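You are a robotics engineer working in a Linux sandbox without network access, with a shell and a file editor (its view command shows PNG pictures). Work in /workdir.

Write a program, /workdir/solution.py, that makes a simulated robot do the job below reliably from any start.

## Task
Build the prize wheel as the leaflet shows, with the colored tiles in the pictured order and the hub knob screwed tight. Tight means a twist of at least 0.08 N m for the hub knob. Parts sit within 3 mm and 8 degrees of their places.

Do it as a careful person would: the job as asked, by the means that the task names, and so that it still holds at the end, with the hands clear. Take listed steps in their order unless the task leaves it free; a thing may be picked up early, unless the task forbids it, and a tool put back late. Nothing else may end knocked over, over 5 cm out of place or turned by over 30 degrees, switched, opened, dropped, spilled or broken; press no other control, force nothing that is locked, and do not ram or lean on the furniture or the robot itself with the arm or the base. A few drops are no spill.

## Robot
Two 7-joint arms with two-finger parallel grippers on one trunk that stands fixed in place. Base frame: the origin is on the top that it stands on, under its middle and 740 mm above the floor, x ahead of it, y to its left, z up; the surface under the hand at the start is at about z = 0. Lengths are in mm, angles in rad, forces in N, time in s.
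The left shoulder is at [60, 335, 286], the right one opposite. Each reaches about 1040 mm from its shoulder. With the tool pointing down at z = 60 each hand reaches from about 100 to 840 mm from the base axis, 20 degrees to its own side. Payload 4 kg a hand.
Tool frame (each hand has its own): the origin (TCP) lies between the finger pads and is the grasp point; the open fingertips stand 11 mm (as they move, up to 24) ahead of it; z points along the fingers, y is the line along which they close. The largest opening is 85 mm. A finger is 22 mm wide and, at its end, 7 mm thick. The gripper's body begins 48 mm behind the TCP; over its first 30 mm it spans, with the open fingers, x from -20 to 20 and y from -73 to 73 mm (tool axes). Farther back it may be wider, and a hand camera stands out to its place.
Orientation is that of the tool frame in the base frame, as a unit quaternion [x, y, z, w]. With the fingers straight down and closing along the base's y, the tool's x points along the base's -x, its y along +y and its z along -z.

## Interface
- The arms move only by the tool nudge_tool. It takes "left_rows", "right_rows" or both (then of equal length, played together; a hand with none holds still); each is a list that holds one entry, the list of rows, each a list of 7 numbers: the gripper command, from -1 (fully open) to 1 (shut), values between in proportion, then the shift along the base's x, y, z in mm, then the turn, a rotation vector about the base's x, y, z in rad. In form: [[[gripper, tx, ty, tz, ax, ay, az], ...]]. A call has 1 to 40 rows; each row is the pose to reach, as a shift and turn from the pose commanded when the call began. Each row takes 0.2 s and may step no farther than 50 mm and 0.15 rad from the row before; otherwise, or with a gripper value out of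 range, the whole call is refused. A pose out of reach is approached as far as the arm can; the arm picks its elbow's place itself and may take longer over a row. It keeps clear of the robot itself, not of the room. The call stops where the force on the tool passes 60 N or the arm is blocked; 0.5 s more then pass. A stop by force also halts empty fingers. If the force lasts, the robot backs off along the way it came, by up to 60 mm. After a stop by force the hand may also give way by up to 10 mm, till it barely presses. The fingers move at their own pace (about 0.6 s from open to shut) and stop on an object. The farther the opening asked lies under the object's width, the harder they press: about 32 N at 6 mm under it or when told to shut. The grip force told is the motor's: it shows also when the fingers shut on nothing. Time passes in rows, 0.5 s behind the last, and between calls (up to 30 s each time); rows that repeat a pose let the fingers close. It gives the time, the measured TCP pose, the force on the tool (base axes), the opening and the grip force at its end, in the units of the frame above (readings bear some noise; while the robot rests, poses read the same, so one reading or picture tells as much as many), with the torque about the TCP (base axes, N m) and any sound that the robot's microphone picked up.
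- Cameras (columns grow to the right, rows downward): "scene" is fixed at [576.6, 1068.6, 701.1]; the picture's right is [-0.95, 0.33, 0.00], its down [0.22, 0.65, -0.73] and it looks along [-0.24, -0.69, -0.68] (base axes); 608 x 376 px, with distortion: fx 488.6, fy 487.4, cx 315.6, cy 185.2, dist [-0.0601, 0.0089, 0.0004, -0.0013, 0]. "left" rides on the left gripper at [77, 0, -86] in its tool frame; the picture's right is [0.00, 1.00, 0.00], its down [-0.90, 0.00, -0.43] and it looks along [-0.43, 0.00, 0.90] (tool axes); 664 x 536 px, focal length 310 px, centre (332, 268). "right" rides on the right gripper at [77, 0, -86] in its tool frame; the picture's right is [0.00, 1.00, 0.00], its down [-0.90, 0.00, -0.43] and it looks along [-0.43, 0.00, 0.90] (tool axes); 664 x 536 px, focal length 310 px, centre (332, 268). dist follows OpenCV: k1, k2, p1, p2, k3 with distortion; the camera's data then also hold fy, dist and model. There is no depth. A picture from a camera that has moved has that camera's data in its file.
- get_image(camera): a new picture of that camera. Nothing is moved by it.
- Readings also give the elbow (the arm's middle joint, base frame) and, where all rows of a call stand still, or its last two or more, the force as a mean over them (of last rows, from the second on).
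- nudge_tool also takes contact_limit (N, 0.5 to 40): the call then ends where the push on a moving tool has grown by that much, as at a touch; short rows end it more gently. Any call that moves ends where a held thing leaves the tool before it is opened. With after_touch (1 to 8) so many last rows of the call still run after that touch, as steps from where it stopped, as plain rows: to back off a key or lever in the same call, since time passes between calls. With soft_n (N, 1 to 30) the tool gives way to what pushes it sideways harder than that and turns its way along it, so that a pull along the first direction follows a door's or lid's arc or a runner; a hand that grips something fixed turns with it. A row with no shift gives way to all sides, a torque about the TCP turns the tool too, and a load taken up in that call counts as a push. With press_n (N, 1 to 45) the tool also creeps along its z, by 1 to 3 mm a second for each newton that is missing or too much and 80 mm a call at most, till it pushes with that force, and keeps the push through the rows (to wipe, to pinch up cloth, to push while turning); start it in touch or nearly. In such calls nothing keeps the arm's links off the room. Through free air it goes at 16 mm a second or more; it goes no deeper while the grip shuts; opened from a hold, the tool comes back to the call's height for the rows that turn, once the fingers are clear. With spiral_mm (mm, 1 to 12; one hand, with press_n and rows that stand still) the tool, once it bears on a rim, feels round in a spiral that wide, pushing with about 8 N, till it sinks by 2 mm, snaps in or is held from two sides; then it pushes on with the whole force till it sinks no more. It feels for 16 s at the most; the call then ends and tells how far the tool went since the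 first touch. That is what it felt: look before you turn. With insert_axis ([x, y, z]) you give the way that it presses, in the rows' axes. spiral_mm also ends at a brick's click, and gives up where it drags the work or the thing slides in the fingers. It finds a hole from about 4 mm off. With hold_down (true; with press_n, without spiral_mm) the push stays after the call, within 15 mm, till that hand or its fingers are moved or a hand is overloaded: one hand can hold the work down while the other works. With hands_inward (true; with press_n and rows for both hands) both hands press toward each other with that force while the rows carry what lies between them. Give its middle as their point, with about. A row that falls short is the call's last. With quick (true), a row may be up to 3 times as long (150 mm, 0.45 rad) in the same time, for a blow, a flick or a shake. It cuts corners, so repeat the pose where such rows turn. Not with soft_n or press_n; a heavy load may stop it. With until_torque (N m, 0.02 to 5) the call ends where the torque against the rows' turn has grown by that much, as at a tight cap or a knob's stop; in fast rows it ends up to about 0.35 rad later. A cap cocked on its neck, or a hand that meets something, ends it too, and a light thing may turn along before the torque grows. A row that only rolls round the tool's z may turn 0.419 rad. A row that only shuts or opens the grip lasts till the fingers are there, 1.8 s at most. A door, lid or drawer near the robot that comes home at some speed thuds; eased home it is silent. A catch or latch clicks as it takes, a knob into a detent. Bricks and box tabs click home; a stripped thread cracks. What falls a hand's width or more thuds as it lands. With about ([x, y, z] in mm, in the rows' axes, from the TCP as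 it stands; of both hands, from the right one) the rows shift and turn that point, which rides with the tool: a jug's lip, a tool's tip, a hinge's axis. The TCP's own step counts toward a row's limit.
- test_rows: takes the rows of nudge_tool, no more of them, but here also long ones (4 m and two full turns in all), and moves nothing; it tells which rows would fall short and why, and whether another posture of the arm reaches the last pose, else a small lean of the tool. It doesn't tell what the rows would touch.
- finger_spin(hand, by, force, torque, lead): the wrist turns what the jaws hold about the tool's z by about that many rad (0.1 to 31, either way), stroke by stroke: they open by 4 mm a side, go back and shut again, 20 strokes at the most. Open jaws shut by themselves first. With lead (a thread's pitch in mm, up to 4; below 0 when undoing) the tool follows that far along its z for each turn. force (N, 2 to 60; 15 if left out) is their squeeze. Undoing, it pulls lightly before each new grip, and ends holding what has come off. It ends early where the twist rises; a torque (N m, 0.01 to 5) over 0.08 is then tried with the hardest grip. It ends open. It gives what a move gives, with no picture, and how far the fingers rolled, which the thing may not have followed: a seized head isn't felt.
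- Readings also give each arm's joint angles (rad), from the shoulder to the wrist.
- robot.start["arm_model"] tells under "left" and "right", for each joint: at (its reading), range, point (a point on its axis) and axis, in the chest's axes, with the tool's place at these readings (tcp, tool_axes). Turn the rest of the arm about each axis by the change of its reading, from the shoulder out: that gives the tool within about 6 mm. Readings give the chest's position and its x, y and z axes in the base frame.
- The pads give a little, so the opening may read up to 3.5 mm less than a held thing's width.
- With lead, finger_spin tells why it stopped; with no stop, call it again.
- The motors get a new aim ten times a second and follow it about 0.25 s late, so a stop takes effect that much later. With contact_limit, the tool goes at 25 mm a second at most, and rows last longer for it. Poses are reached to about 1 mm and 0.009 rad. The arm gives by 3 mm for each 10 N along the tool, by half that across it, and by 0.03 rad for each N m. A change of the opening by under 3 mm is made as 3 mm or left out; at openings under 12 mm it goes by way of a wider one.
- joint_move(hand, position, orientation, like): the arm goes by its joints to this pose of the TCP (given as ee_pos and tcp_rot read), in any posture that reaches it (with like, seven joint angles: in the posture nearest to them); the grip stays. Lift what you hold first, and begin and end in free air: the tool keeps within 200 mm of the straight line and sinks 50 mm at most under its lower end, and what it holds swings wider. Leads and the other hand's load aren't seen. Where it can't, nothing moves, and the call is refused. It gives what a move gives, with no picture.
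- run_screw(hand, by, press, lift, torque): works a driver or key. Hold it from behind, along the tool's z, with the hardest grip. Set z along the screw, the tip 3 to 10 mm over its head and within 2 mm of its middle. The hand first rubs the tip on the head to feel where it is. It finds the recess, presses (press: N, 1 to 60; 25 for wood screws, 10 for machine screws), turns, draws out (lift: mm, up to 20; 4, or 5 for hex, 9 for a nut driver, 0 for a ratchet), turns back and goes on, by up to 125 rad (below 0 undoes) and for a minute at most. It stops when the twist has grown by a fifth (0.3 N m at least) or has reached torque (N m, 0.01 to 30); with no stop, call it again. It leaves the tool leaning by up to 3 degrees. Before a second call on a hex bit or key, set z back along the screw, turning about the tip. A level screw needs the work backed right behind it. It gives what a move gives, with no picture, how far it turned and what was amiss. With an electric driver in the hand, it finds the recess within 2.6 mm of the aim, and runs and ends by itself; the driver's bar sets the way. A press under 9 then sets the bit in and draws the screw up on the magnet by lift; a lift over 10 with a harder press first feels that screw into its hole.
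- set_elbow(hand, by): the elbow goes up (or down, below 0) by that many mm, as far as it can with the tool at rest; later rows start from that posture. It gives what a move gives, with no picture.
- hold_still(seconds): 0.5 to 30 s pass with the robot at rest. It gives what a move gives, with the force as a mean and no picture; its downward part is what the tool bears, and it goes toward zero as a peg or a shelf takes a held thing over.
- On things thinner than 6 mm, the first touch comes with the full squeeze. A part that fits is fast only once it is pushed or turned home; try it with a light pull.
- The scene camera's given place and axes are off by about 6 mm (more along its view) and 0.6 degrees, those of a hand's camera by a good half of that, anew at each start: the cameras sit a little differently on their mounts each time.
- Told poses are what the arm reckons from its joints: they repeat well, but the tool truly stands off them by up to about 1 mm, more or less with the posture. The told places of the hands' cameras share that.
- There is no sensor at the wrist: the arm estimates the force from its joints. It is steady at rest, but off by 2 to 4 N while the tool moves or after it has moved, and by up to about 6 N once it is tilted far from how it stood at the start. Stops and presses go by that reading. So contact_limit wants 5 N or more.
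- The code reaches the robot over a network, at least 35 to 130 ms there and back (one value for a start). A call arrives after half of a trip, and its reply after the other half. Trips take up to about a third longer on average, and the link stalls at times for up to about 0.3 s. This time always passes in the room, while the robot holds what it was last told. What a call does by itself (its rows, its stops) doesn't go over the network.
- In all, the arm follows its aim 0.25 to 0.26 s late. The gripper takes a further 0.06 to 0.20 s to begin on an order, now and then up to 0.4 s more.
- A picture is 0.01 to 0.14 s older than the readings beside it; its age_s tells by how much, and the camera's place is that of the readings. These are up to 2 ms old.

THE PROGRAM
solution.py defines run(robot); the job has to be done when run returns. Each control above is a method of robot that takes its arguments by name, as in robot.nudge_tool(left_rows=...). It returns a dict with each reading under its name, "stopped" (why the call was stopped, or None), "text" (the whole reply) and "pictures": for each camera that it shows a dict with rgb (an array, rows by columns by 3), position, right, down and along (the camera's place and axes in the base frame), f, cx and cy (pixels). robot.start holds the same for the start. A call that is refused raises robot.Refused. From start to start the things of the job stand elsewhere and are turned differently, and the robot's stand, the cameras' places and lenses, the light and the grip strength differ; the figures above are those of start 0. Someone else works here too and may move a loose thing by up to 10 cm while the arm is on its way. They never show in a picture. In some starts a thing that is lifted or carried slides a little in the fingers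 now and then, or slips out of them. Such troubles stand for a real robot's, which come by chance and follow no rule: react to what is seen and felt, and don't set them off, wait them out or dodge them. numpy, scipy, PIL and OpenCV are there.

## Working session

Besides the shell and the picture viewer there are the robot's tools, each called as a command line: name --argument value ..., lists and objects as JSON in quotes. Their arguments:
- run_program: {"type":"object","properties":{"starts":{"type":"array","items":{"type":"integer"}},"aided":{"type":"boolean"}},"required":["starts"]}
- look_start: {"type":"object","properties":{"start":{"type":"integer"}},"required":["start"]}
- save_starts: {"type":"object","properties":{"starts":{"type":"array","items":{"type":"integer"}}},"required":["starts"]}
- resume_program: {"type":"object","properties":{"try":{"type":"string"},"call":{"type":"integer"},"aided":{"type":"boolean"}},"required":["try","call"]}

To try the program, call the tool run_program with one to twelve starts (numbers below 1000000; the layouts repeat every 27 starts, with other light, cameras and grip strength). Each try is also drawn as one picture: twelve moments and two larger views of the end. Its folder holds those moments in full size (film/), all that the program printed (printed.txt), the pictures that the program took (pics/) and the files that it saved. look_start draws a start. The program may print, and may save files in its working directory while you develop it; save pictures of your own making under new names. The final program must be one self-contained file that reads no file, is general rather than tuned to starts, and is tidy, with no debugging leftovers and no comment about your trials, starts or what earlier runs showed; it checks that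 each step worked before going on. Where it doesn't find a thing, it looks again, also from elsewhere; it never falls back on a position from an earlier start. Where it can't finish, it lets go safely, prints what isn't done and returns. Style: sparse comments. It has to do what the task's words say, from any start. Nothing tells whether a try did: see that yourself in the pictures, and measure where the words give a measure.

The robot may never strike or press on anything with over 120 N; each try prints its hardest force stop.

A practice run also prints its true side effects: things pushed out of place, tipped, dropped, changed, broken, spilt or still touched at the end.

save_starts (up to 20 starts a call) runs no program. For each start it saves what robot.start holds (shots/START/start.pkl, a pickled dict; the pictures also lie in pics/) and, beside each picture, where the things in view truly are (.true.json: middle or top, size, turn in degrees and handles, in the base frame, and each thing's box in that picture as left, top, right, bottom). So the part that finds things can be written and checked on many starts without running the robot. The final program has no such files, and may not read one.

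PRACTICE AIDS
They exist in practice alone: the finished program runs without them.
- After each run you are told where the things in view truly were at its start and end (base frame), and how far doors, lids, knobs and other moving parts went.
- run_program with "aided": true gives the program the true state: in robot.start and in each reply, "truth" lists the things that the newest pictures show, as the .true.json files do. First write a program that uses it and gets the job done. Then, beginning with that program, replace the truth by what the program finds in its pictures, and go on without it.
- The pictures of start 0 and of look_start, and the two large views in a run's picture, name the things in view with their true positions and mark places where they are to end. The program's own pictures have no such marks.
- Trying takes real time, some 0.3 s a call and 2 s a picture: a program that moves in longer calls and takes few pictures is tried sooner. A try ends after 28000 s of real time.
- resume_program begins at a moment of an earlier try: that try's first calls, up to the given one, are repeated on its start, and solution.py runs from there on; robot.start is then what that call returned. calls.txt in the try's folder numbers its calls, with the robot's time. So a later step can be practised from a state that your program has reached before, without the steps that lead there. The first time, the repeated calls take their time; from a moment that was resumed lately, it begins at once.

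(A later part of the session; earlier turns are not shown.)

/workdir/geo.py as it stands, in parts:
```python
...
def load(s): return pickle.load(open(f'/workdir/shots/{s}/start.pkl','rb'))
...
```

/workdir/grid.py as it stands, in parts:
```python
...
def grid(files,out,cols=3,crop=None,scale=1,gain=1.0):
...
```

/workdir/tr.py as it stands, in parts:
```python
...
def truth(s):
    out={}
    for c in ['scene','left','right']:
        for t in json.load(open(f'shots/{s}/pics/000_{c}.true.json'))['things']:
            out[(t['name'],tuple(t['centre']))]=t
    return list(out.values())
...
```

```bash
cd /workdir && cat dev/a_head.py dev/b_shape.py dev/c_parts.py
```

```text
"""Builds the prize wheel: bearing, wheel, tiles, pegs, washer, knob, post, pointer."""
import cv2
import numpy as np
from scipy.spatial.transform import Rotation as Rot

PI = np.pi
EX, EY, EZ = np.eye(3)


# ---------------------------------------------------------------- geometry

def rotm(v):
    return cv2.Rodrigues(np.asarray(v, float))[0]


def rotv(R):
    return Rot.from_matrix(R).as_rotvec()


def wrap(a, period=2 * PI):
    return (a + period / 2) % period - period / 2


def unit(v):
    return v / np.linalg.norm(v, axis=-1, keepdims=True)


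def norm(v):
    return float(np.linalg.norm(v))


def heading(v):
    return float(np.arctan2(v[1], v[0]))


def polar(r, a, z=0.0):
    return np.array([r * np.cos(a), r * np.sin(a), z])


def swing(a, b):
    """The least rotation that takes the direction a to b."""
    axis = np.cross(a, b)
    if norm(axis) < 1e-9:
        return np.eye(3) if a @ b > 0 else rotm(PI * unit(np.cross(a, [0.6, 0.8, 0.1])))
    return rotm(unit(axis) * np.arctan2(norm(axis), a @ b))


class Pose:
    def __init__(self, p=(0, 0, 0), R=None):
        self.p = np.array(p, float)
        self.R = np.eye(3) if R is None else np.array(R, float)

    def __call__(self, X):
        return np.asarray(X, float) @ self.R.T + self.p

    def __mul__(self, other):
        return Pose(self(other.p), self.R @ other.R)

    def inv(self):
        return Pose(-self.R.T @ self.p, self.R.T)

    def shifted(self, d):
        return Pose(self.p + d, self.R)

    def turned(self, R, about=None):
        about = self.p if about is None else about
        return Pose(about + R @ (self.p - about), R @ self.R)

    @property
    def yaw(self):
        return heading(self.R[:, 0])

    @property
    def axis(self):
        return self.R[:, 2]


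def flat(x, y, z, yaw=0.0):
    return Pose((x, y, z), rotm(EZ * yaw))


# ---------------------------------------------------------------- shapes

class Shape:
    """A part as convex solids, and the edges by which it is found in a picture."""

    def __init__(self, step=1.5):
        self.step = step
        self.solids, self.barrels = [], []
        self.points, self.tangents, self.weights = np.zeros((0, 3)), np.zeros((0, 3)), np.zeros(0)

    def add(self, points, tangents, weight):
        if weight:
            self.points = np.r_[self.points, points]
            self.tangents = np.r_[self.tangents, np.broadcast_to(tangents, points.shape)]
            self.weights = np.r_[self.weights, np.full(len(points), weight)]
        return self

    def line(self, a, b, weight=1.0):
        a, b = np.array(a, float), np.array(b, float)
        n = max(1, round(norm(b - a) / self.step))
        return self.add(a + (b - a) * ((np.arange(n) + 0.5) / n)[:, None], unit(b - a), weight)

    def loop(self, corners, z, weight=1.0):
        for a, b in zip(corners, np.roll(corners, -1, 0)):
            self.line([*a, z], [*b, z], weight)
        return self

    def ring(self, r, z, at=(0, 0), weight=1.0):
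        a = np.linspace(0, 2 * PI, max(16, round(2 * PI * r / self.step)), endpoint=False)
        c, s = np.cos(a), np.sin(a)
        return self.add(np.c_[at[0] + r * c, at[1] + r * s, 0 * a + z], np.c_[-s, c, 0 * a], weight)

    def solid(self, corners, z0, z1):
        corners = np.array(corners, float)
        side = unit(np.roll(corners, -1, 0) - corners)
        normals = np.c_[side[:, 1], -side[:, 0], np.zeros(len(side))]
        offsets = (normals[:, :2] * corners).sum(1)
        hull = np.r_[np.c_[corners, 0 * offsets + z0], np.c_[corners, 0 * offsets + z1]]
        self.solids.append((np.r_[normals, [EZ, -EZ]], np.r_[offsets, z1, -z0], hull))
        return self

    def prism(self, corners, z0, z1, top=1.0, bottom=1.0, sides=1.0):
        for c in corners:
            self.line([*c, z0], [*c, z1], sides)
        return self.solid(corners, z0, z1).loop(corners, z1, top).loop(corners, z0, bottom)

    def cylinder(self, r, z0, z1, at=(0, 0), top=1.0, bottom=1.0, sides=1.0):
        if sides:
            self.barrels.append((np.array([*at, 0.0]), r, z0, z1, sides))
        return self.solid(polygon(r, 24) + at, z0, z1).ring(r, z1, at, top).ring(r, z0, at, bottom)

    def hides(self, points, eye):
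        """Which of the points a solid hides from the eye (both in the shape's frame)."""
        hidden = np.zeros(len(points), bool)
        rays = eye - points
        for normals, offsets, _ in self.solids:
            room = offsets - 0.08 - points @ normals.T
            rate = rays @ normals.T
            t = room / np.where(np.abs(rate) < 1e-9, 1e-9, rate)
            hidden |= np.where(rate < 0, t, 0).max(1) < np.where(rate >= 0, t, 1).min(1)
        return hidden

    def edges(self, eye):
        P, T, W = [self.points], [self.tangents], [self.weights]
        for at, r, z0, z1, weight in self.barrels:
            d = (eye - at)[:2]
            if norm(d) > 2 * r:
                n = max(2, round((z1 - z0) / self.step))
                z = z0 + (z1 - z0) * (np.arange(n) + 0.5) / n
                for sign in (-1, 1):
                    P.append(at + polar(r, heading(d) + sign * np.arccos(r / norm(d))) + z[:, None] * EZ)
                    T.append(np.tile(EZ, (n, 1)))
                    W.append(np.full(n, weight))
        P, T, W = np.concatenate(P), np.concatenate(T), np.concatenate(W)
        seen = ~self.hides(P, eye)
        return P[seen], T[seen], W[seen]

    def corners(self):
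        return np.concatenate([hull for _, _, hull in self.solids])


def polygon(r, n):
    a = np.arange(n) * 2 * PI / n
    return r * np.c_[np.cos(a), np.sin(a)]


def box(x0, x1, y0, y1):
    return np.array([(x0, y0), (x1, y0), (x1, y1), (x0, y1)], float)


# ---------------------------------------------------------------- the kit

# The leaflet's view from above, counter-clockwise from the pointer.
TILE_ORDER = ("pink", "blue", "yellow", "purple", "green", "orange")

FOOT_TOP, ARM_TOP, AXLE_TOP, POST_HOLE = 14.0, 18.0, 73.0, 126.0
POCKET_FLOOR, RIM_TOP, SOCKET_TOP, HUB_TOP, SOCKET_CIRCLE = 5.0, 10.0, 17.0, 32.0, 92.5
TILE_CIRCLE = 59.5


def foot_shape():
    s = Shape(2.5).cylinder(74.8, 0, FOOT_TOP, bottom=0.3, sides=0)
    s.prism(box(70, 143.8, -17.9, 17.9), 0, ARM_TOP, bottom=0.3)
    s.step = 1.2
    s.loop(box(-4.4, 4.4, -4.4, 4.4) + (POST_HOLE, 0), ARM_TOP)
    return s.cylinder(3.9, FOOT_TOP, 63, top=0, bottom=0, sides=0.5).cylinder(3, 63, AXLE_TOP, bottom=0, top=0.5)


def wheel_shape():
    s = Shape(3).solid(polygon(100, 24), 0, POCKET_FLOOR).ring(100, RIM_TOP).ring(84.7, RIM_TOP, weight=0.5)
    s.step = 1.4
    s.cylinder(17, POCKET_FLOOR, HUB_TOP, bottom=0.3, sides=0.5).ring(4.25, HUB_TOP)
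    for k in range(6):
        at = polar(SOCKET_CIRCLE, k * PI / 3)[:2]
        s.cylinder(6.75, RIM_TOP, SOCKET_TOP, at, bottom=0, sides=0).ring(3.2, SOCKET_TOP, at)
    return s


def tile_shape():
    a = np.radians(np.linspace(-28.7, 28.7, 9))
    outline = np.r_[[(35.1, -17.8)], 83.8 * np.c_[np.cos(a), np.sin(a)], [(35.1, 17.8)]]
    return Shape(1.5).prism(outline - (TILE_CIRCLE, 0), -6.5, 6.5, sides=0)


def post_shape():
    s = Shape(1.2).prism(box(-6.8, 6.8, -6.8, 6.8), -28, 28)
    tenon = box(-4, 4, -4, 4)
    return s.prism(tenon, 28, 39.4, bottom=0).prism(tenon, -39.4, -28, top=0)


def pointer_shape():
    s = Shape(1).prism([(-46, -0.6), (-12, -11.8), (11.8, -11.8), (11.8, 11.8), (-12, 11.8), (-46, 0.6)], -5.9, 5.9)
    return s.loop(box(-4.35, 4.35, -4.35, 4.35), 5.9).loop(box(-4.35, 4.35, -4.35, 4.35), -5.9)


def annulus(outer, half, *faces):
    s = Shape(0.9).cylinder(outer, -half, half)
    for r in faces:
        s.ring(r, half).ring(r, -half)
    return s


def tip_reach(gap):
    """How far the fingertips stand ahead of the TCP."""
    return float(np.sqrt(57.15 ** 2 - (gap / 2 - 6) ** 2) - 32.85)


def pads_shape(gap):
    s, tip = Shape(1), tip_reach(gap)
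    for side in (-1, 1):
        inner, outer = side * gap / 2, side * (gap / 2 + 6.6)
        s.solid(box(-11, 11, *sorted((inner, outer))), tip - 37.3, tip)
        for x, y in ((11, inner), (11, outer), (-11, inner)):
            s.line((x, y, tip - 36), (x, y, tip - 6))
        s.line((-6, inner, tip), (6, inner, tip)).line((-10, inner, tip - 37.3), (10, inner, tip - 37.3))
        s.line((11, inner, tip - 37.3), (11, outer, tip - 37.3))
    return s


def hand_shape(gap, margin=0.7):
    s, tip = Shape(), tip_reach(gap)
    for side in (-1, 1):
        def span(a, b):
            return sorted((side * (gap / 2 + a), side * (gap / 2 + b)))
        s.solid(box(-11 - margin, 11 + margin, *span(-margin, 6.6 + margin)), tip - 38, tip + margin)
        s.solid(box(-9, 9, *span(6, 14)), tip - 38, tip - 7)
        s.solid(box(-15, 15, *span(1, 22)), tip - 48, tip - 36)
        s.solid(box(-21, 21, *sorted((side * (gap / 2 - 3), side * 76))), -90, tip - 44)
    return s.solid(box(-38, 38, -45, 45), -130, -58)


FOOT, WHEEL, TILE, POST, POINTER = foot_shape(), wheel_shape(), tile_shape(), post_shape(), pointer_shape()
BEARING = annulus(10.9, 3.5, 9.3, 6.0, 4.2)
WASHER = annulus(13.0, 2.0, 4.4)
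PEG = Shape(0.8).cylinder(2.95, -19, 11, top=0, bottom=0.5).cylinder(4.7, 11, 18.6, top=0.6)
KNOB = Shape(1).cylinder(8.9, -13, 2, top=0).cylinder(14.9, 2, 12).ring(3, -13)
```

```bash
cd /workdir && cat dev/d_view.py dev/e_arm.py
```

```text
# ---------------------------------------------------------------- pictures

def sample(image, uv):
    uv = uv.astype(np.float32)
    return cv2.remap(image, uv[..., 0], uv[..., 1], cv2.INTER_LINEAR, borderMode=cv2.BORDER_CONSTANT)


def told_camera(picture):
    axes = np.array([picture["right"], picture["down"], picture["along"]], float).T
    return Pose(picture["position"], Rot.from_matrix(axes).as_matrix())


class View:
    """A hand camera's picture, with the pose of the tool that carried the camera."""

    def __init__(self, picture, tool, gap, arm):
        self.rgb, self.tool, self.gap, self.arm = picture["rgb"], tool, gap, arm
        self.f, self.centre = picture["f"], np.array([picture["cx"], picture["cy"]]) - 0.5
        self.size = np.array(self.rgb.shape[1::-1])
        self.lab = cv2.GaussianBlur(cv2.cvtColor(self.rgb.astype(np.float32) / 255, cv2.COLOR_RGB2Lab), (0, 0), 0.7)
        self.hand = hand_shape(gap)

    @property
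    def cam(self):
        return self.tool * self.arm.mount

    def project(self, X):
        cam = self.cam
        q = (X - cam.p) @ cam.R
        return q[..., :2] / np.maximum(q[..., 2:], 1) * self.f + self.centre

    def rays(self, uv):
        xy = (np.asarray(uv, float) - self.centre) / self.f
        return unit(np.concatenate([xy, np.ones_like(xy[..., :1])], -1) @ self.cam.R.T)

    def on_level(self, uv, z):
        d, eye = self.rays(uv), self.cam.p
        return eye + d * (z - eye[2]) / np.minimum(d[..., 2:], -0.05)

    def sees(self, X, others=()):
        uv = self.project(X)
        seen = ((uv > 4) & (uv < self.size - 5)).all(1)
        for shape, pose in ((self.hand, self.tool), *others):
            back = pose.inv()
            seen[seen] = ~shape.hides(back(X[seen]), back(self.cam.p))
        return seen

    def nearest_edges(self, uv, normal, span):
        """Offset along each normal to the best edge in the picture, and that edge's contrast."""
        t = np.arange(-span - 1, span + 1.01, 0.5)
        along = np.c_[-normal[:, 1], normal[:, 0]]
        lines = [sample(self.lab, (uv + s * along)[:, None] + t[None, :, None] * normal[:, None]) for s in (-1, 0, 1)]
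        profile = sum(lines) / 3
        slope = np.linalg.norm(profile[:, 3:] - profile[:, :-3], axis=2) / 1.5
        t = t[1:-2] + 0.25
        mid = slope[:, 1:-1]
        peak = (mid >= slope[:, :-2]) & (mid > slope[:, 2:])
        score = np.where(peak, np.minimum(mid, 12) * np.exp(-0.5 * (t[1:-1] / (0.7 * span)) ** 2), 0)
        k, i = score.argmax(1) + 1, np.arange(len(uv))
        a, b, c = slope[i, k - 1], slope[i, k], slope[i, k + 1]
        offset = t[k] + 0.25 * (a - c) / np.minimum(a - 2 * b + c, -1e-6)
        found = score.max(1) > 0
        return np.where(found, offset, span), np.where(found, b, 0)

    def match(self, shape, pose, span, others=()):
        """Edge points of a part, the gradients of their picture offsets, these offsets and their weights."""
        cam = self.cam
        P, T, W = shape.edges(pose.inv()(cam.p))
        X, T = pose(P), T @ pose.R.T
        seen = self.sees(X, others)
        X, T, W = X[seen], T[seen], W[seen]
        if not len(X):
            return X, X, W, W, W
        uv = self.project(X)
        along = unit(self.project(X + 0.05 * T) - uv + 1e-12)
        normal = np.c_[-along[:, 1], along[:, 0]]
        offset, contrast = self.nearest_edges(uv, normal, span)
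        q = (X - cam.p) @ cam.R
        gradient = np.c_[normal, -(normal * q[:, :2]).sum(1) / q[:, 2]] * self.f / q[:, 2:] @ cam.R.T
        return X, gradient, offset, W * np.clip((contrast - 0.8) / 3, 0, 1), W


def robust_step(J, offset, weight, prior, pull, span):
    step = np.zeros(J.shape[1])
    for _ in range(5):
        w = weight / (1 + ((offset - J @ step) / (0.3 * span)) ** 2)
        step = np.linalg.solve(J.T @ (J * w[:, None]) + prior, J.T @ (w * offset) + prior @ pull)
    return step


COARSE, FINE = (10, 7, 5, 3, 2, 1.5), (4, 3, 2, 1.5)


def fit(views, shape, pose, sigma, spans=FINE, others=(), axes=None, anchor=None):
    """Refines a pose on the edges in the views. sigma: how far it may shift (mm) and turn (rad) along the axes.

    The result carries its support, the share of visible edges that were found, and their count.
    """
    axes = np.eye(3) if axes is None else axes
    anchor = anchor or pose
    prior = np.diag(1 / np.maximum(sigma, 1e-5) ** 2)
    support = count = 0
    for span in spans:
        X, G, offset, weight, full = (np.concatenate(a) for a in zip(*(v.match(shape, pose, span, others) for v in views)))
        count = len(X)
        if count < 12:
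            support = 0
            break
        J = np.c_[G @ axes, np.cross(X - pose.p, G) @ axes]
        pull = np.r_[(anchor.p - pose.p) @ axes, rotv(anchor.R @ pose.R.T) @ axes]
        step = robust_step(J, offset, weight, prior, pull, span)
        pose = pose.turned(rotm(axes @ step[3:])).shifted(axes @ step[:3])
        support = float((np.minimum(2 * weight, full) * (np.abs(offset - J @ step) < 0.8)).sum() / full.sum())
    pose = Pose(pose.p, pose.R)
    pose.support, pose.count = support, count
    return pose


def calibrate(arm, views, shape=None, pose=None, spans=FINE):
    """Fits the camera's mount to the finger pads and, if given, to a level part seen from several sides."""
    prior = np.diag(1 / np.array([5, 5, 5, 0.008, 0.008, 0.008, 20, 20, 2, 0.3]) ** 2)
    support = 0
    for span in spans:
        rows = []
        for v in views:
            for part, at, moves in ((pads_shape(v.gap), v.tool, 0), (shape, pose, 1)):
                if part is not None:
                    v.hand = hand_shape(v.gap) if moves else Shape()
                    X, G, offset, weight, full = v.match(part, at, span)
                    J = np.c_[-G @ v.tool.R, -np.cross(X - v.cam.p, G) @ v.tool.R,
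                              moves * G, moves * np.cross(X - at.p, G)[:, 2]]
                    rows.append((J, offset, weight, full))
            v.hand = hand_shape(v.gap)
        J, offset, weight, full = (np.concatenate(a) for a in zip(*rows))
        pull = np.r_[arm.told_mount.p - arm.mount.p, rotv(arm.told_mount.R @ arm.mount.R.T), 0, 0, 0, 0]
        step = robust_step(J, offset, weight, prior, pull, span)
        arm.mount = arm.mount.turned(rotm(step[3:6])).shifted(step[:3])
        if shape is not None:
            pose = pose.turned(rotm(EZ * step[9])).shifted(step[6:9])
        support = float((np.minimum(2 * weight, full) * (np.abs(offset - J @ step) < 0.8)).sum() / full.sum())
    return pose, support


# ---------------------------------------------------------------- arms

class Trouble(Exception):
    """A step did not work out."""


def hand_down(p, yaw, lean=0.0):
    """The tool pointing down, its camera looking toward yaw; a positive lean raises the camera."""
    return Pose(p, rotm(EZ * yaw) @ np.diag([-1.0, 1, -1]) @ rotm(EY * lean))


class Kinematics:
    def __init__(self, start, hand):
        model = start["arm_model"][hand]
        chest = Pose(start["chest position"], Rot.from_matrix(np.array(start["chest axes"]).T).as_matrix())
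        self.zero, self.limits = np.array(model["at"]), np.array(model["range"])
        self.points, self.axes = chest(model["point"]), unit(np.array(model["axis"]) @ chest.R.T)
        self.tool = chest * Pose(model["tcp"], Rot.from_matrix(np.array(model["tool_axes"]).T).as_matrix())
        self.shoulder = np.r_[self.points[0, :2], self.points[1, 2]]
        self.upper = norm(self.points[3] - self.points[1])
        self.fore = norm(self.points[5] - self.points[3])
        self.hand = norm(self.tool.p - self.points[5])

    def forward(self, q):
        R, t, points, axes = np.eye(3), np.zeros(3), [], []
        for p, a, angle in zip(self.points, self.axes, q - self.zero):
            points.append(R @ p + t)
            axes.append(R @ a)
            S = rotm(a * angle)
            t, R = t + R @ (p - S @ p), R @ S
        return Pose(t, R) * self.tool, np.array(points), np.array(axes)

    def solve(self, pose, margin=0.08):
        """Joint angles for a pose with the elbow up, or None where that is out of reach."""
        wrist = pose.p - self.hand * pose.axis - self.shoulder
        c = (wrist @ wrist - self.upper ** 2 - self.fore ** 2) / (2 * self.upper * self.fore)
        if not np.cos(self.limits[3, 1]) < c < 0.93:
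            return None
        bend = np.arccos(c)
        lift = np.arccos(wrist[2] / norm(wrist)) - np.arctan2(self.fore * np.sin(bend), self.upper + self.fore * c)
        q = np.array([heading(wrist) * self.axes[0, 2], lift, 0, bend, 0, max(PI - lift - bend, 0.3), 0])
        at, _, axes = self.forward(q)
        q[6] = np.arctan2(np.cross(at.R[:, 0], pose.R[:, 0]) @ axes[6], at.R[:, 0] @ pose.R[:, 0])
        free = [0, 1, 3, 4, 5, 6]
        for _ in range(25):
            at, points, axes = self.forward(q)
            error = np.r_[(pose.p - at.p) / 300, rotv(pose.R @ at.R.T)]
            if np.abs(error).max() < 1e-3:
                q = wrap(q)
                room = np.minimum(q - self.limits[:, 0], self.limits[:, 1] - q) * [1, 1, 1, 3, 1, 1, 1]
                return q if room.min() > margin and q[5] > 0.15 else None
            J = np.c_[np.cross(axes, at.p - points) / 300, axes].T[:, free]
            step = np.linalg.solve(J.T @ J + 1e-4 * np.eye(6), J.T @ error)
            q[free] += step / max(1, np.abs(step).max() / 0.4)
        return None


def between(a, b, s):
    return Pose(a.p + s * (b.p - a.p), rotm(s * rotv(b.R @ a.R.T)) @ a.R)


class Arm:
    def __init__(self, robot, hand):
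        self.robot, self.name, self.reading = robot, hand, robot.start
        self.kin = Kinematics(robot.start, hand)
        self.told_mount = self.pose.inv() * told_camera(robot.start["pictures"][hand])
        self.mount = self.told_mount
        self.opening = 85.0

    def read(self, what):
        return self.reading[f"{self.name}_{what}"]

    @property
    def pose(self):
        return Pose(self.read("ee_pos"), Rot.from_quat(self.read("tcp_rot")).as_matrix())

    @property
    def gap(self):
        return self.read("finger_gap")

    @property
    def joints(self):
        return np.array(self.read("joint angles"))

    def look(self):
        picture = self.robot.get_image(camera=self.name)["pictures"][self.name]
        return View(picture, told_camera(picture) * self.told_mount.inv(), self.gap, self)

    def play(self, poses, **options):
        """One call through the poses; tells whether it was stopped."""
        here, grip = self.pose, float(np.clip(1 - self.opening / 42.5, -1, 1))
        rows = [[grip, *map(float, p.p - here.p), *map(float, rotv(p.R @ here.R.T))] for p in poses]
        self.reading = self.robot.nudge_tool(**{f"{self.name}_rows": [rows]}, **options)
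        return bool(self.reading["stopped"])

    def follow(self, path, stride=40.0, **options):
        """Goes along a list of poses at an even pace, easing in and out; tells whether it was stopped."""
        path = [self.pose, *path]
        cost = [max(norm(b.p - a.p) / stride, norm(rotv(b.R @ a.R.T)) / 0.125) for a, b in zip(path, path[1:])]
        total = np.r_[0, np.cumsum(cost) + 1e-9 * np.arange(1, len(path))]
        n = int(np.ceil(total[-1] + 1))
        pace = np.ones(n)
        pace[[0, -1]] = 0.5
        poses = []
        for s in np.cumsum(pace) / pace.sum() * total[-1]:
            i = min(np.searchsorted(total, s) - 1, len(path) - 2)
            poses.append(between(path[i], path[i + 1], (s - total[i]) / (total[i + 1] - total[i])))
        while poses:
            here = self.pose
            k = next((i for i, p in enumerate(poses[:40]) if norm(rotv(p.R @ here.R.T)) > 2.9), 40)
            if self.play(poses[:k], **options):
                return True
            poses = poses[k:]
        return False

    def move(self, pose, stride=40.0, **options):
        return self.follow([pose], stride, **options)

    def settle(self, pose, point=None, tolerance=0.2):
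        """Corrects until a point of the tool (default: the TCP) is where it is in that pose."""
        point = np.zeros(3) if point is None else point
        for _ in range(4):
            here = self.pose
            miss, turn = pose(point) - here(point), rotv(pose.R @ here.R.T)
            if norm(miss[:2]) < tolerance and abs(miss[2]) < 2 * tolerance and norm(turn) < 0.006:
                return
            self.move(pose if norm(turn) > 0.004 else here.shifted(miss))

    def grip(self, opening):
        self.opening = opening
        self.play([self.pose] * 2)
        return self.gap

    def travel(self, goal, height, stride=40.0):
        """Up to the height, across without passing the wrist's stop, and down to the goal."""
        here = self.pose
        top = max(height, min(here.p[2], goal.p[2]))
        start, end = (p.shifted(EZ * max(top - p.p[2], 0)) for p in (here, goal))
        q1 = self.kin.solve(end, 0)
        q1 = self.kin.solve(goal, 0) if q1 is None else q1
        if q1 is None:
            raise Trouble("a pose is out of reach")
        q0 = self.joints
        chain = [self.kin.forward(q0 + s * (q1 - q0))[0] for s in np.linspace(0, 1, 21)]
        turns = [rotv(p.R @ c.R.T) for p, c in ((start, chain[0]), (end, chain[-1]))]
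        path = []
        for s, c in zip(np.linspace(0, 1, 21), chain):
            p = c.p + (1 - s) * (start.p - chain[0].p) + s * (end.p - chain[-1].p)
            p[2] = (1 - s) * start.p[2] + s * end.p[2]
            R = rotm((1 - s) * turns[0] + s * turns[1]) @ c.R
            path.append(Pose(p, swing(R[:, 2], unit((1 - s) * start.axis + s * end.axis)) @ R))
        return self.follow([*path, goal], stride)
```

```bash
cd /workdir && cat dev/dbg.py dev/x1.py off.py tr.py geo.py grid.py; nproc; free -g
```

```text
# ---- development aids
import pickle as _pk, time as _time
np.set_printoptions(precision=2, suppress=True, linewidth=170)
_look = Arm.look
_N = [0]
def _look2(self):
    v = _look(self)
    _N[0] += 1
    v.n = _N[0]
    ok, buf = cv2.imencode('.png', v.rgb[:, :, ::-1])
    _pk.dump(dict(png=buf, f=v.f, tool=(v.tool.p, v.tool.R), gap=v.gap, mount=(self.mount.p, self.mount.R), told=(self.told_mount.p, self.told_mount.R),
                  name=self.name, pose=(self.pose.p, self.pose.R), table=getattr(self, 'table', None), truth=self.reading.get('truth')), open(f'v{v.n:03d}.pkl', 'wb'))
    return v
Arm.look = _look2
_play = Arm.play
def _play2(self, poses, **o):
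    r = _play(self, poses, **o)
    extra = [l for l in self.reading['text'].split('\n') if not l.startswith(('time', 'left_', 'right_', 'chest', 'left joints', 'right joints'))]
    if o or extra or r:
        print(f'    [{self.reading["time"]}] {o} n={len(poses)} miss', self.pose.p - poses[-1].p, 'F', self.read('ft_force'), 'gap', self.gap, extra)
    return r
Arm.play = _play2
def P(p):
    t = np.degrees(np.arccos(np.clip(p.axis[2], -1, 1)))
    return f'{p.p} yaw {np.degrees(p.yaw):.1f} tilt {t:.1f}' + (f' sup {p.support:.2f}/{p.count}' if hasattr(p, 'support') else '')
def tru(robot,name):
    for r in robot._log[::-1]:
        for t in r.get('truth',[]):
            if t['name']==name: return t
def show(a,tag):
    print(tag,'TRUTH',[(t['name'].split()[-1],t['centre'],t['yaw'],t['tilt']) for t in a.reading.get('truth',[]) if np.hypot(t['centre'][0]-a.pose.p[0],t['centre'][1]-a.pose.p[1])<110])
def run(robot):
    T=robot.start['truth']; T=T if isinstance(T,list) else T['things']
    tr=lambda n:[t for t in T if t['name']==n]
    a=Arm(robot,'left'); b=Arm(robot,'right')
    b.travel(hand_down([300,-300,350],PI),0)
    t=tr('wooden wheel')[0]; wheel=flat(*t['centre'][:2],0,np.radians(t['yaw']))
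    t=tr('prize wheel foot')[0]; y=np.radians(t['yaw']); foot=flat(*(np.array(t['centre'])-polar(34.5,y))[:2],0,y)
    vs=[]
    for yaw in (-60,-160,100):
        g=hand_down(wheel.p+[0,0,130],np.radians(yaw)); a.travel(g,0); vs.append(a.look())
        d=a.pose.inv()*vs[-1].tool
        print('cal',a.pose.p-g.p,a.joints,d.p,rotv(d.R)*1000)
    wheel,s=calibrate(a,vs,WHEEL,wheel,(14,10,7,5,3,2,1.5,1.5)); print(P(wheel),s,a.mount.p,rotv(a.mount.R@a.told_mount.R.T)*1000)
    for v in vs: print(P(fit([v],WHEEL,wheel,[5,5,5,.1,.1,.1])))
    vs=[]
    for yaw in (135,-135):
        g=hand_down(foot.p+[0,0,150],np.radians(yaw)); a.travel(g,0); vs.append(a.look())
        d=a.pose.inv()*vs[-1].tool
        print('foot',P(fit(vs[-1:],FOOT,foot,[5,5,2,0,0,.1],COARSE)),d.p,rotv(d.R)*1000)
    foot=fit(vs,FOOT,foot,[5,5,2,0,0,.1],COARSE)
    t=tr('ball bearing')[0]; br=flat(*t['centre'])
    yaw=np.radians(135); vs=[]
    a.opening=36
    for off in (polar(70,yaw,60),polar(0,0,50)):
        a.travel(hand_down(br.p+off,yaw),120); vs.append(a.look())
        print('bearing',P(fit(vs[-1:],BEARING,br,[2,2,1,.05,.05,0])))
    br=fit(vs,BEARING,br,[2,2,2,.05,.05,0]); print(P(br))
    yaw=np.radians(-135)
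    g=hand_down(br.p+[0,0,tip_reach(22)-2.7],yaw); a.travel(g.shifted([0,0,20]),70); a.settle(g.shifted([0,0,20])); print(a.pose.p-g.p)
    a.move(g,contact_limit=8); a.settle(g); a.look()
    print('gap',a.grip(0),a.read('gripper_force'),a.pose.p-g.p)
    held=a.pose.inv()*br; print('held',P(held))
    a.move(g.shifted([0,0,40]),15); v=a.look()
    h=v.tool.inv()*fit([v],BEARING,v.tool*held,[2,.3,1,.02,.1,0],axes=v.tool.R); print('held',P(h),a.gap)
    goal=hand_down([0,0,0],yaw); goal.p=foot([0,0,AXLE_TOP+3.5+6])-goal.R@held.p
    a.travel(goal,130); a.settle(goal,held.p); v=a.look()
    f2=fit([v],FOOT,foot,[2,2,2,0,0,.05],others=[(BEARING,v.tool*held)]); print('foot',P(f2),P(foot))
    h=v.tool.inv()*fit([v],BEARING,v.tool*held,[2,.3,1,.02,.1,0],axes=v.tool.R); print('held',P(h),a.gap)
    a.move(goal.shifted([0,0,-(AXLE_TOP+6-FOOT_TOP)-3]),contact_limit=8); print(a.pose(held.p)-foot.p); a.look()
    a.play([a.pose]*5,press_n=15); print(a.pose(held.p)-foot.p)
    a.grip(34); a.move(a.pose.shifted([0,0,90])); a.look(); a.play([a.pose]); show(a,'bearing')
    # wheel
    yaw=np.radians(135); a.opening=60
    g=hand_down(wheel.p+[0,0,tip_reach(34)+13],yaw); a.travel(g.shifted([0,0,50]),130); v=a.look()
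    wheel=fit([v],WHEEL,wheel,[5,5,2,0,0,.1]); print(P(wheel))
    g=hand_down(wheel.p+[0,0,tip_reach(34)+13],yaw); a.move(g); a.settle(g)
    print('gap',a.grip(0),a.read('gripper_force'),a.pose.p-g.p)
    held=a.pose.inv()*wheel; print('held',P(held))
    a.move(g.shifted([0,0,85]),15); v=a.look(); print(a.read('ft_force'))
    h=fit([v],WHEEL,v.tool*held,[2,2,2,.1,.1,.1]); print(P(h)); held=v.tool.inv()*h; print('held',P(held),a.gap)
    goal=flat(*foot.p[:2],foot.p[2]+AXLE_TOP+8,foot.yaw)*held.inv()
    a.travel(goal,0,25); a.settle(goal,held.p); v=a.look()
    h=fit([v],WHEEL,v.tool*held,[2,2,2,.1,.1,.1]); print(P(h)); held=v.tool.inv()*h; print('held',P(held),a.gap)
    goal=flat(*foot.p[:2],foot.p[2]+AXLE_TOP+8,foot.yaw)*held.inv(); a.settle(goal,held.p)
    a.move(goal.shifted([0,0,-(AXLE_TOP+8-FOOT_TOP)-3]),contact_limit=8); print(a.pose(held.p)-foot.p); a.look()
    a.play([a.pose]*5,press_n=15); print(a.pose(held.p)-foot.p)
    a.grip(50); a.move(a.pose.shifted([0,0,90])); v=a.look(); a.play([a.pose]); show(a,'wheel')
    print(P(fit([v],WHEEL,flat(*foot.p[:2],21,foot.yaw),[2,2,5,.1,.1,.1],COARSE)))
import sys,glob,pickle,types
sys.path.insert(0,'/workdir')
import os
for _f in ['a_head','b_shape','c_parts','d_view','e_arm','f_find']:
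    if os.path.exists(f'/workdir/dev/{_f}.py'): exec(compile(open(f'/workdir/dev/{_f}.py').read(),_f,'exec'))
from grid import *
np.set_printoptions(precision=2, suppress=True, linewidth=170)
def P(p):
    if p is None: return 'None'
    t = np.degrees(np.arccos(np.clip(p.axis[2], -1, 1)))
    return f'{p.p} yaw {np.degrees(p.yaw):.1f} tilt {t:.1f}' + (f' sup {p.support:.2f}/{p.count}' if hasattr(p, 'support') else '')
def LV(run,n):
    run=glob.glob(f'/workdir/runs/{run}*')[0]
    d=pickle.load(open(f'{run}/v{n:03d}.pkl','rb'))
    arm=types.SimpleNamespace(mount=Pose(*d['mount']),told_mount=Pose(*d['told']),name=d['name'],table=d.get('table'))
    v=View(dict(rgb=cv2.imdecode(d['png'],1)[:,:,::-1].copy(),f=d['f'],cx=332,cy=268),Pose(*d['tool']),d['gap'],arm); v.d=d; v.n=n
    return v
def over(v,items=(),box=None,s=1.0,gain=1.25,others=()):
    box=box or (0,0,664,536); box=[int(max(b,0)) for b in box]
    im=v.rgb[box[1]:box[3],box[0]:box[2],::-1]
    im=cv2.resize(im,None,fx=s,fy=s,interpolation=cv2.INTER_CUBIC if s>=1 else cv2.INTER_AREA); im=(255*(im/255.)**(1/gain)).astype(np.uint8)
    for sh,po in items:
        X=po(sh.edges(po.inv()(v.cam.p))[0]); X=X[v.sees(X,others)]
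        for q in (v.project(X)-box[:2]+.5)*s-.5: cv2.circle(im,(int(q[0]*16),int(q[1]*16)),10,(255,0,255),-1,cv2.LINE_AA,4)
    cv2.putText(im,str(getattr(v,'n','')),(3,14),0,0.5,(255,255,0),1)
    return im
def around(v,p,r):
    u=v.project(np.array(p,float)); return (u[0]-r,u[1]-r,u[0]+r,u[1]+r)
import json,glob
def truth(s):
    out={}
    for c in ['scene','left','right']:
        for t in json.load(open(f'shots/{s}/pics/000_{c}.true.json'))['things']:
            out[(t['name'],tuple(t['centre']))]=t
    return list(out.values())
if __name__=='__main__':
  names={}
  for s in range(27):
    T=truth(s)
    print('==',s, end=' ')
    for t in T:
        names.setdefault(t['name'],set()).add(tuple(t['size']))
        if t['name'] not in('prize tile','brass peg'): print(t['name'].split()[-1],[int(x) for x in t['centre']],int(t['yaw']),t['tilt'],end=' | ')
    print()
  print(names)
import numpy as np,pickle,cv2
np.set_printoptions(precision=2, suppress=True, linewidth=160)
def load(s): return pickle.load(open(f'/workdir/shots/{s}/start.pkl','rb'))
def lp(f): return pickle.load(open(f+'.pkl','rb'))[0]
def Rc(p): return np.array([p['right'],p['down'],p['along']],float).T
def proj(p,X):
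    X=np.asarray(X,float); q=(X-p['position'])@Rc(p)
    x=q[...,:2]/q[...,2:]
    if 'dist' in p:
        k1,k2,p1,p2,k3=p['dist']; r2=(x**2).sum(-1,keepdims=True); x=x*(1+k1*r2+k2*r2*r2)
    return x*[p['f'],p.get('fy',p['f'])]+[p['cx'],p['cy']]
def ray(p,uv):
    uv=np.asarray(uv,float); x=(uv-[p['cx'],p['cy']])/p['f']
    d=np.concatenate([x,np.ones_like(x[...,:1])],-1)@Rc(p).T
    return d/np.linalg.norm(d,axis=-1,keepdims=True)
def onz(p,uv,z):
    d=ray(p,uv); return p['position']+d*((z-p['position'][2])/d[...,2:])
def tri(obs):
    A=np.zeros((3,3));b=np.zeros(3)
    for p,uv in obs:
        d=ray(p,uv);M=np.eye(3)-np.outer(d,d);A+=M;b+=M@p['position']
    return np.linalg.solve(A,b)
def ortho(p,c,yaw,w,h,z,s):
    ca,sa=np.cos(yaw),np.sin(yaw)
    u,v=np.meshgrid((np.arange(int(w*s))/s-w/2),(h/2-np.arange(int(h*s))/s))
    X=np.stack([c[0]+ca*u-sa*v,c[1]+sa*u+ca*v,np.full_like(u,z)],-1)
    uv=proj(p,X).astype(np.float32)
    return cv2.remap(p['rgb'][:,:,::-1],uv[...,0],uv[...,1],cv2.INTER_CUBIC)
import cv2,numpy as np,sys
def grid(files,out,cols=3,crop=None,scale=1,gain=1.0):
    ims=[]
    for f in files:
        im=cv2.imread(f) if isinstance(f,str) else f
        if crop: im=im[crop[1]:crop[3],crop[0]:crop[2]]
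        if gain!=1: im=(255*(im/255.)**(1/gain)).astype(np.uint8)
        if scale!=1: im=cv2.resize(im,None,fx=scale,fy=scale,interpolation=cv2.INTER_CUBIC if scale>1 else cv2.INTER_AREA)
        im=im.copy()
        if isinstance(f,str): cv2.putText(im,f.split('/')[-1][:-4],(3,16),0,0.55,(255,255,0),1)
        ims.append(im)
    h=max(i.shape[0] for i in ims); w=max(i.shape[1] for i in ims)
    ims=[np.pad(i,((0,h-i.shape[0]),(0,w-i.shape[1]),(0,0))) for i in ims]
    while len(ims)%cols: ims.append(np.zeros_like(ims[0]))
    cv2.imwrite(out,np.vstack([np.hstack(ims[i:i+cols]) for i in range(0,len(ims),cols)]))
def zoom(f,box,s,gain=1.3):
    im=(cv2.imread(f) if isinstance(f,str) else f)[box[1]:box[3],box[0]:box[2]]
    im=cv2.resize(im,None,fx=s,fy=s,interpolation=cv2.INTER_CUBIC)
    im=(255*(im/255.)**(1/gain)).astype(np.uint8)
    for x in range((box[0]//20+1)*20,box[2],20):
        X=int((x-box[0]+.5)*s); cv2.line(im,(X,0),(X,8),(0,0,255)); cv2.putText(im,str(x),(X-12,20),0,0.4,(0,0,255))
    for y in range((box[1]//20+1)*20,box[3],20):
        Y=int((y-box[1]+.5)*s); cv2.line(im,(0,Y),(8,Y),(0,0,255)); cv2.putText(im,str(y),(9,Y+4),0,0.4,(0,0,255))
    return im
2
               total        used        free      shared  buff/cache   available
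Mem:               3           0           3           0           0           3
Swap:              0           0           0
```

View /workdir/start0/pics/000_scene.png

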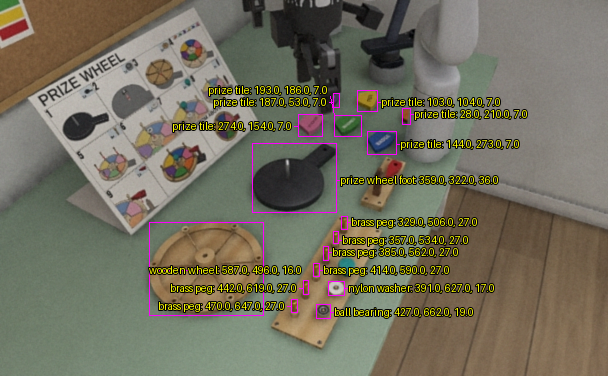

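```bash
cd /workdir && ls runs/009_start0 runs/009_start0/film runs/009_start0/pics | head -80; ls v; python3 -c "
from tr import *
for t in truth(0): print(t)
import pickle
s=pickle.load(open('shots/0/start.pkl','rb'))
print(s.keys()); print(s['arm_model']['left'])
"
```

```text
runs/009_start0:
calls.txt
film
film.png
pics
printed.txt
solution.py
v001.pkl

runs/009_start0/film:
00_0s.png
01_6s.png
02_6s.png
03_12s.png
04_17s.png
05_23s.png
06_23s.png
07_28s.png
08_34s.png
09_40s.png
10_40s.png
11_43s.png

runs/009_start0/pics:
000_left.json
000_left.png
000_right.json
000_right.png
000_scene.json
000_scene.png
004_left.json
004_left.png
006_left.json
006_left.png
008_left.json
008_left.png
010_left.json
010_left.png
012_left.json
012_left.png
014_left.json
014_left.png
017_left.json
017_left.png
019_left.json
019_left.png
021_left.json
021_left.png
023_left.json
023_left.png
025_left.json
025_left.png
027_left.json
027_left.png
030_left.json
030_left.png
032_left.json
032_left.png
034_left.json
034_left.png
036_left.json
036_left.png
038_left.json
038_left.png
040_left.json
040_left.png
043_left.json
043_left.png
045_left.json
045_left.png
047_left.json
047_left.png
049_left.json
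049_left.png
051_left.json
051_left.png
054_left.json
054_left.png
056_left.json
056_left.png
a.png
b.png
m0.png
m1.png
m2.png
{'name': 'prize wheel foot', 'centre': [359.0, 322.0, 36.0], 'size': [219.0, 150.0, 73.0], 'yaw': -147.0, 'tilt': 0, 'foot_top_z': [0.0, 73.0], 'box': [517, 68, 664, 272]}
{'name': 'ball bearing', 'centre': [427.0, 662.0, 19.0], 'size': [22.0, 22.0, 7.0], 'yaw': -135.0, 'tilt': 0, 'foot_top_z': [15.0, 22.0]}
{'name': 'wooden wheel', 'centre': [587.0, 496.0, 16.0], 'size': [200.0, 200.0, 32.0], 'yaw': -135.0, 'tilt': 0, 'foot_top_z': [0.0, 32.0], 'handles': [[587.0, 496.0, 22.0]], 'box': [571, 286, 664, 406]}
{'name': 'prize tile', 'centre': [274.0, 154.0, 7.0], 'size': [80.0, 49.0, 13.0], 'yaw': -134.0, 'tilt': 0, 'foot_top_z': [0.0, 13.0], 'box': [402, 42, 474, 127]}
{'name': 'brass peg', 'centre': [470.0, 647.0, 27.0], 'size': [10.0, 10.0, 38.0], 'yaw': -135.0, 'tilt': 0, 'foot_top_z': [8.0, 46.0]}
{'name': 'prize tile', 'centre': [144.0, 273.0, 7.0], 'size': [80.0, 49.0, 13.0], 'yaw': -152.0, 'tilt': 0, 'foot_top_z': [0.0, 13.0]}
{'name': 'brass peg', 'centre': [442.0, 619.0, 27.0], 'size': [10.0, 10.0, 38.0], 'yaw': -135.0, 'tilt': 0, 'foot_top_z': [8.0, 46.0]}
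{'name': 'prize tile', 'centre': [103.0, 104.0, 7.0], 'size': [80.0, 49.0, 13.0], 'yaw': -122.0, 'tilt': 0, 'foot_top_z': [0.0, 13.0]}
{'name': 'brass peg', 'centre': [414.0, 590.0, 27.0], 'size': [10.0, 10.0, 38.0], 'yaw': -135.0, 'tilt': 0, 'foot_top_z': [8.0, 46.0]}
{'name': 'prize tile', 'centre': [187.0, 53.0, 7.0], 'size': [80.0, 49.0, 13.0], 'yaw': -113.0, 'tilt': 0, 'foot_top_z': [0.0, 13.0], 'box': [302, 0, 355, 18]}
{'name': 'brass peg', 'centre': [385.0, 562.0, 27.0], 'size': [10.0, 10.0, 38.0], 'yaw': -135.0, 'tilt': 0, 'foot_top_z': [8.0, 46.0]}
{'name': 'prize tile', 'centre': [193.0, 186.0, 7.0], 'size': [80.0, 49.0, 13.0], 'yaw': -147.0, 'tilt': 0, 'foot_top_z': [0.0, 13.0], 'box': [457, 0, 525, 24]}
{'name': 'brass peg', 'centre': [357.0, 534.0, 27.0], 'size': [10.0, 10.0, 38.0], 'yaw': -135.0, 'tilt': 0, 'foot_top_z': [8.0, 46.0]}
{'name': 'prize tile', 'centre': [28.0, 210.0, 7.0], 'size': [80.0, 49.0, 13.0], 'yaw': -120.0, 'tilt': 0, 'foot_top_z': [0.0, 13.0]}
{'name': 'brass peg', 'centre': [329.0, 506.0, 27.0], 'size': [10.0, 10.0, 38.0], 'yaw': -135.0, 'tilt': 0, 'foot_top_z': [8.0, 46.0]}
{'name': 'nylon washer', 'centre': [391.0, 627.0, 17.0], 'size': [26.0, 26.0, 4.0], 'yaw': -135.0, 'tilt': 0, 'foot_top_z': [15.0, 19.0]}
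dict_keys(['stopped', 'text', 'time', 'left_ee_pos', 'left_tcp_rot', 'left_ft_force', 'left_torque', 'left_finger_gap', 'left_gripper_force', 'left_joint angles', 'left_elbow', 'right_ee_pos', 'right_tcp_rot', 'right_ft_force', 'right_torque', 'right_finger_gap', 'right_gripper_force', 'right_joint angles', 'right_elbow', 'chest position', 'chest axes', 'pictures', 'arm_model'])
{'at': [0.00157, 0.13701, 0.56269, 1.67272, -0.07453, 1.35315, -2.56808], 'range': [[-3.05433, 3.05433], [-2.19911, 2.19911], [-3.05433, 3.05433], [0.03491, 2.53073], [-3.05433, 3.05433], [-2.04204, 2.04204], [-3.05433, 3.05433]], 'point': [[60.0, 330.0, -128.3], [60.0, 335.4, 0.0], [88.7, 341.7, 208.4], [120.8, 336.3, 416.4], [295.2, 441.2, 371.0], [382.2, 497.2, 348.1], [382.3, 497.0, 180.7]], 'axis': [[0.0, 0.0, -1.0], [0.0015, 1.0, 0.0], [0.1366, -0.0002, 0.9906], [-0.5272, 0.8466, 0.0729], [0.8205, 0.5294, -0.2157], [-0.5422, 0.8403, 0.0001], [0.0001, 0.0002, -1.0]], 'slides': [False, False, False, False, False, False, False], 'tcp': [382.4, 497.1, 38.6], 'tool_axes': [[-1.0, 0.0004, -0.0001], [0.0004, 1.0, 0.0002], [0.0001, 0.0002, -1.0]]}
```

```bash
cd /workdir && ls runs/005_start0/pics runs/006_start2/pics | grep png | tr '\n' ' '; python3 -c "
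import glob
from grid import *
f=sorted(glob.glob('runs/005_start0/pics/*_left.png'))
print(len(f))
grid(f[1:21],'v/a.png',cols=5,scale=0.5,gain=1.2)
"
```

```text
000_left.png 000_right.png 000_scene.png 004_left.png 006_left.png 008_left.png 011_left.png 013_left.png 015_left.png 017_left.png 020_left.png 024_left.png 026_left.png 028_left.png 031_left.png 033_left.png 037_left.png 039_left.png 041_left.png 000_left.png 000_right.png 000_scene.png 004_left.png 007_left.png 009_left.png 012_left.png 014_left.png 017_left.png 020_left.png 022_left.png 025_left.png 027_left.png 029_left.png 032_left.png 034_left.png 037_left.png 040_left.png 042_left.png 044_left.png 047_left.png 049_left.png 052_left.png 054_left.png 056_left.png 058_left.png 061_left.png 063_left.png 17
```

View /workdir/v/a.png

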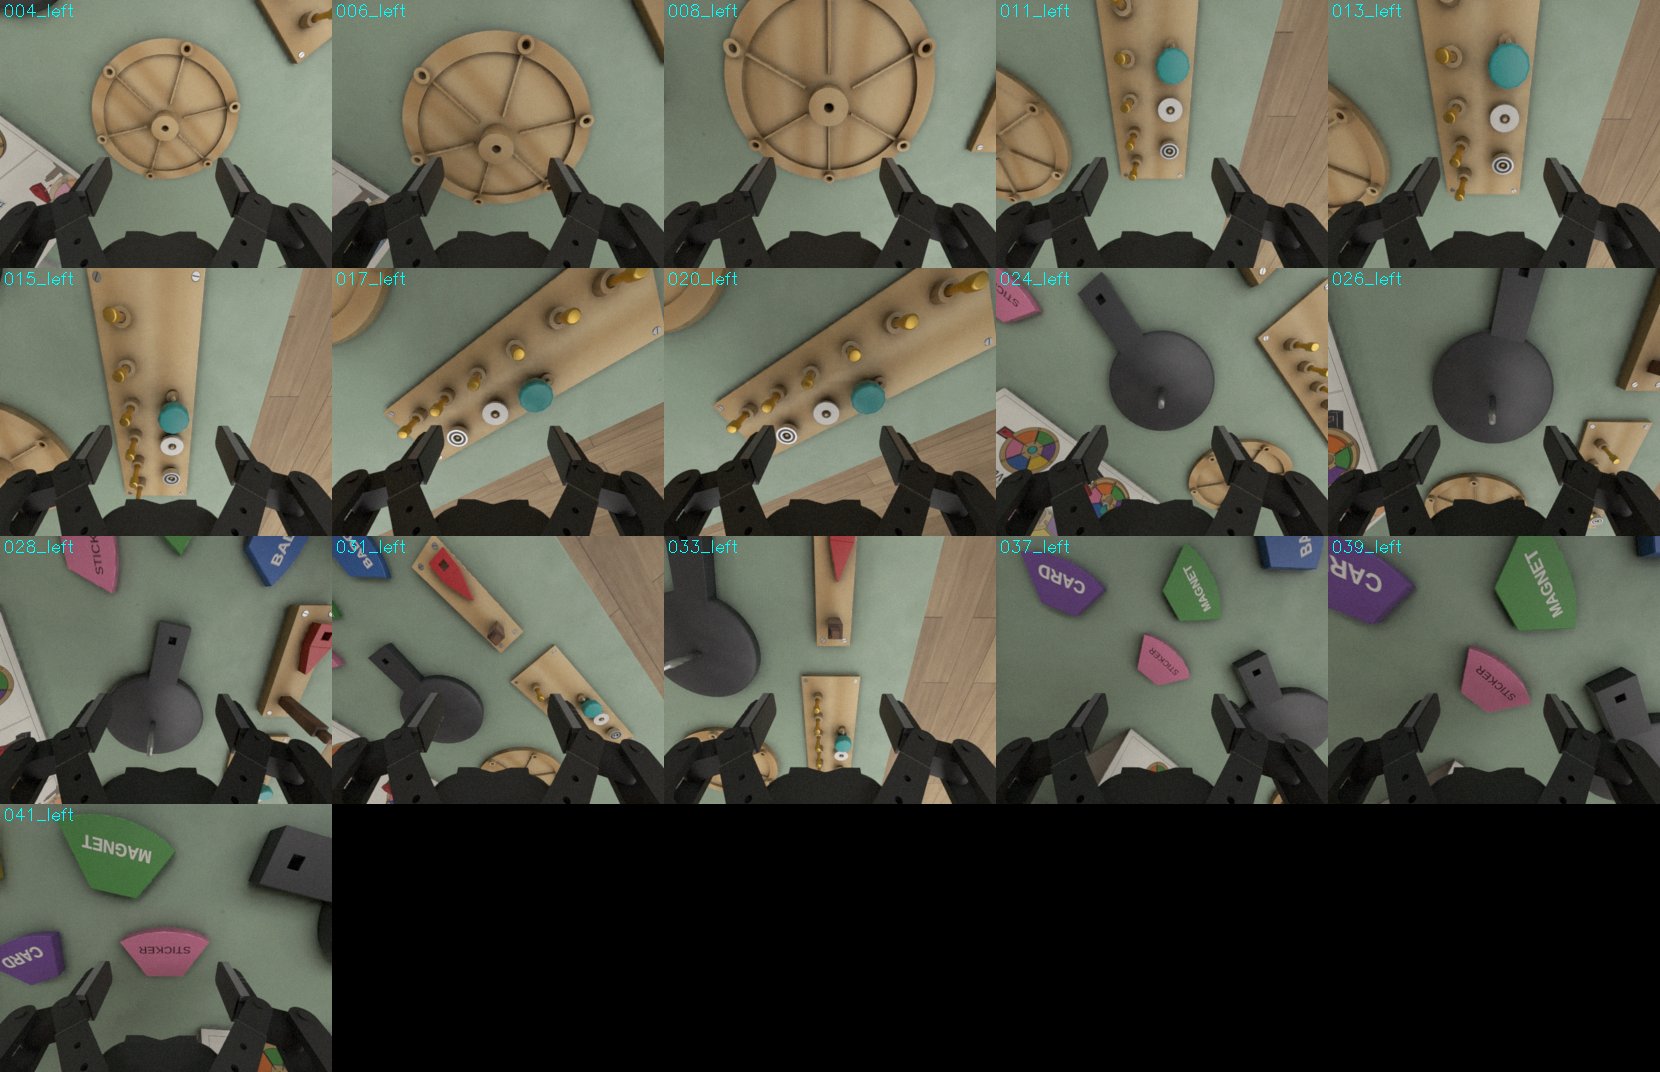

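save_starts --starts '[31,35,38,45,58,27]'

```text
shots/31: start.pkl, pics/000_scene.true.json, pics/000_right.true.json, pics/000_left.true.json
shots/35: start.pkl, pics/000_scene.true.json, pics/000_right.true.json, pics/000_left.true.json
shots/38: start.pkl, pics/000_scene.true.json, pics/000_right.true.json, pics/000_left.true.json
shots/45: start.pkl, pics/000_scene.true.json, pics/000_right.true.json, pics/000_left.true.json
shots/58: start.pkl, pics/000_scene.true.json, pics/000_right.true.json, pics/000_left.true.json
shots/27: start.pkl, pics/000_scene.true.json, pics/000_right.true.json, pics/000_left.true.json
```

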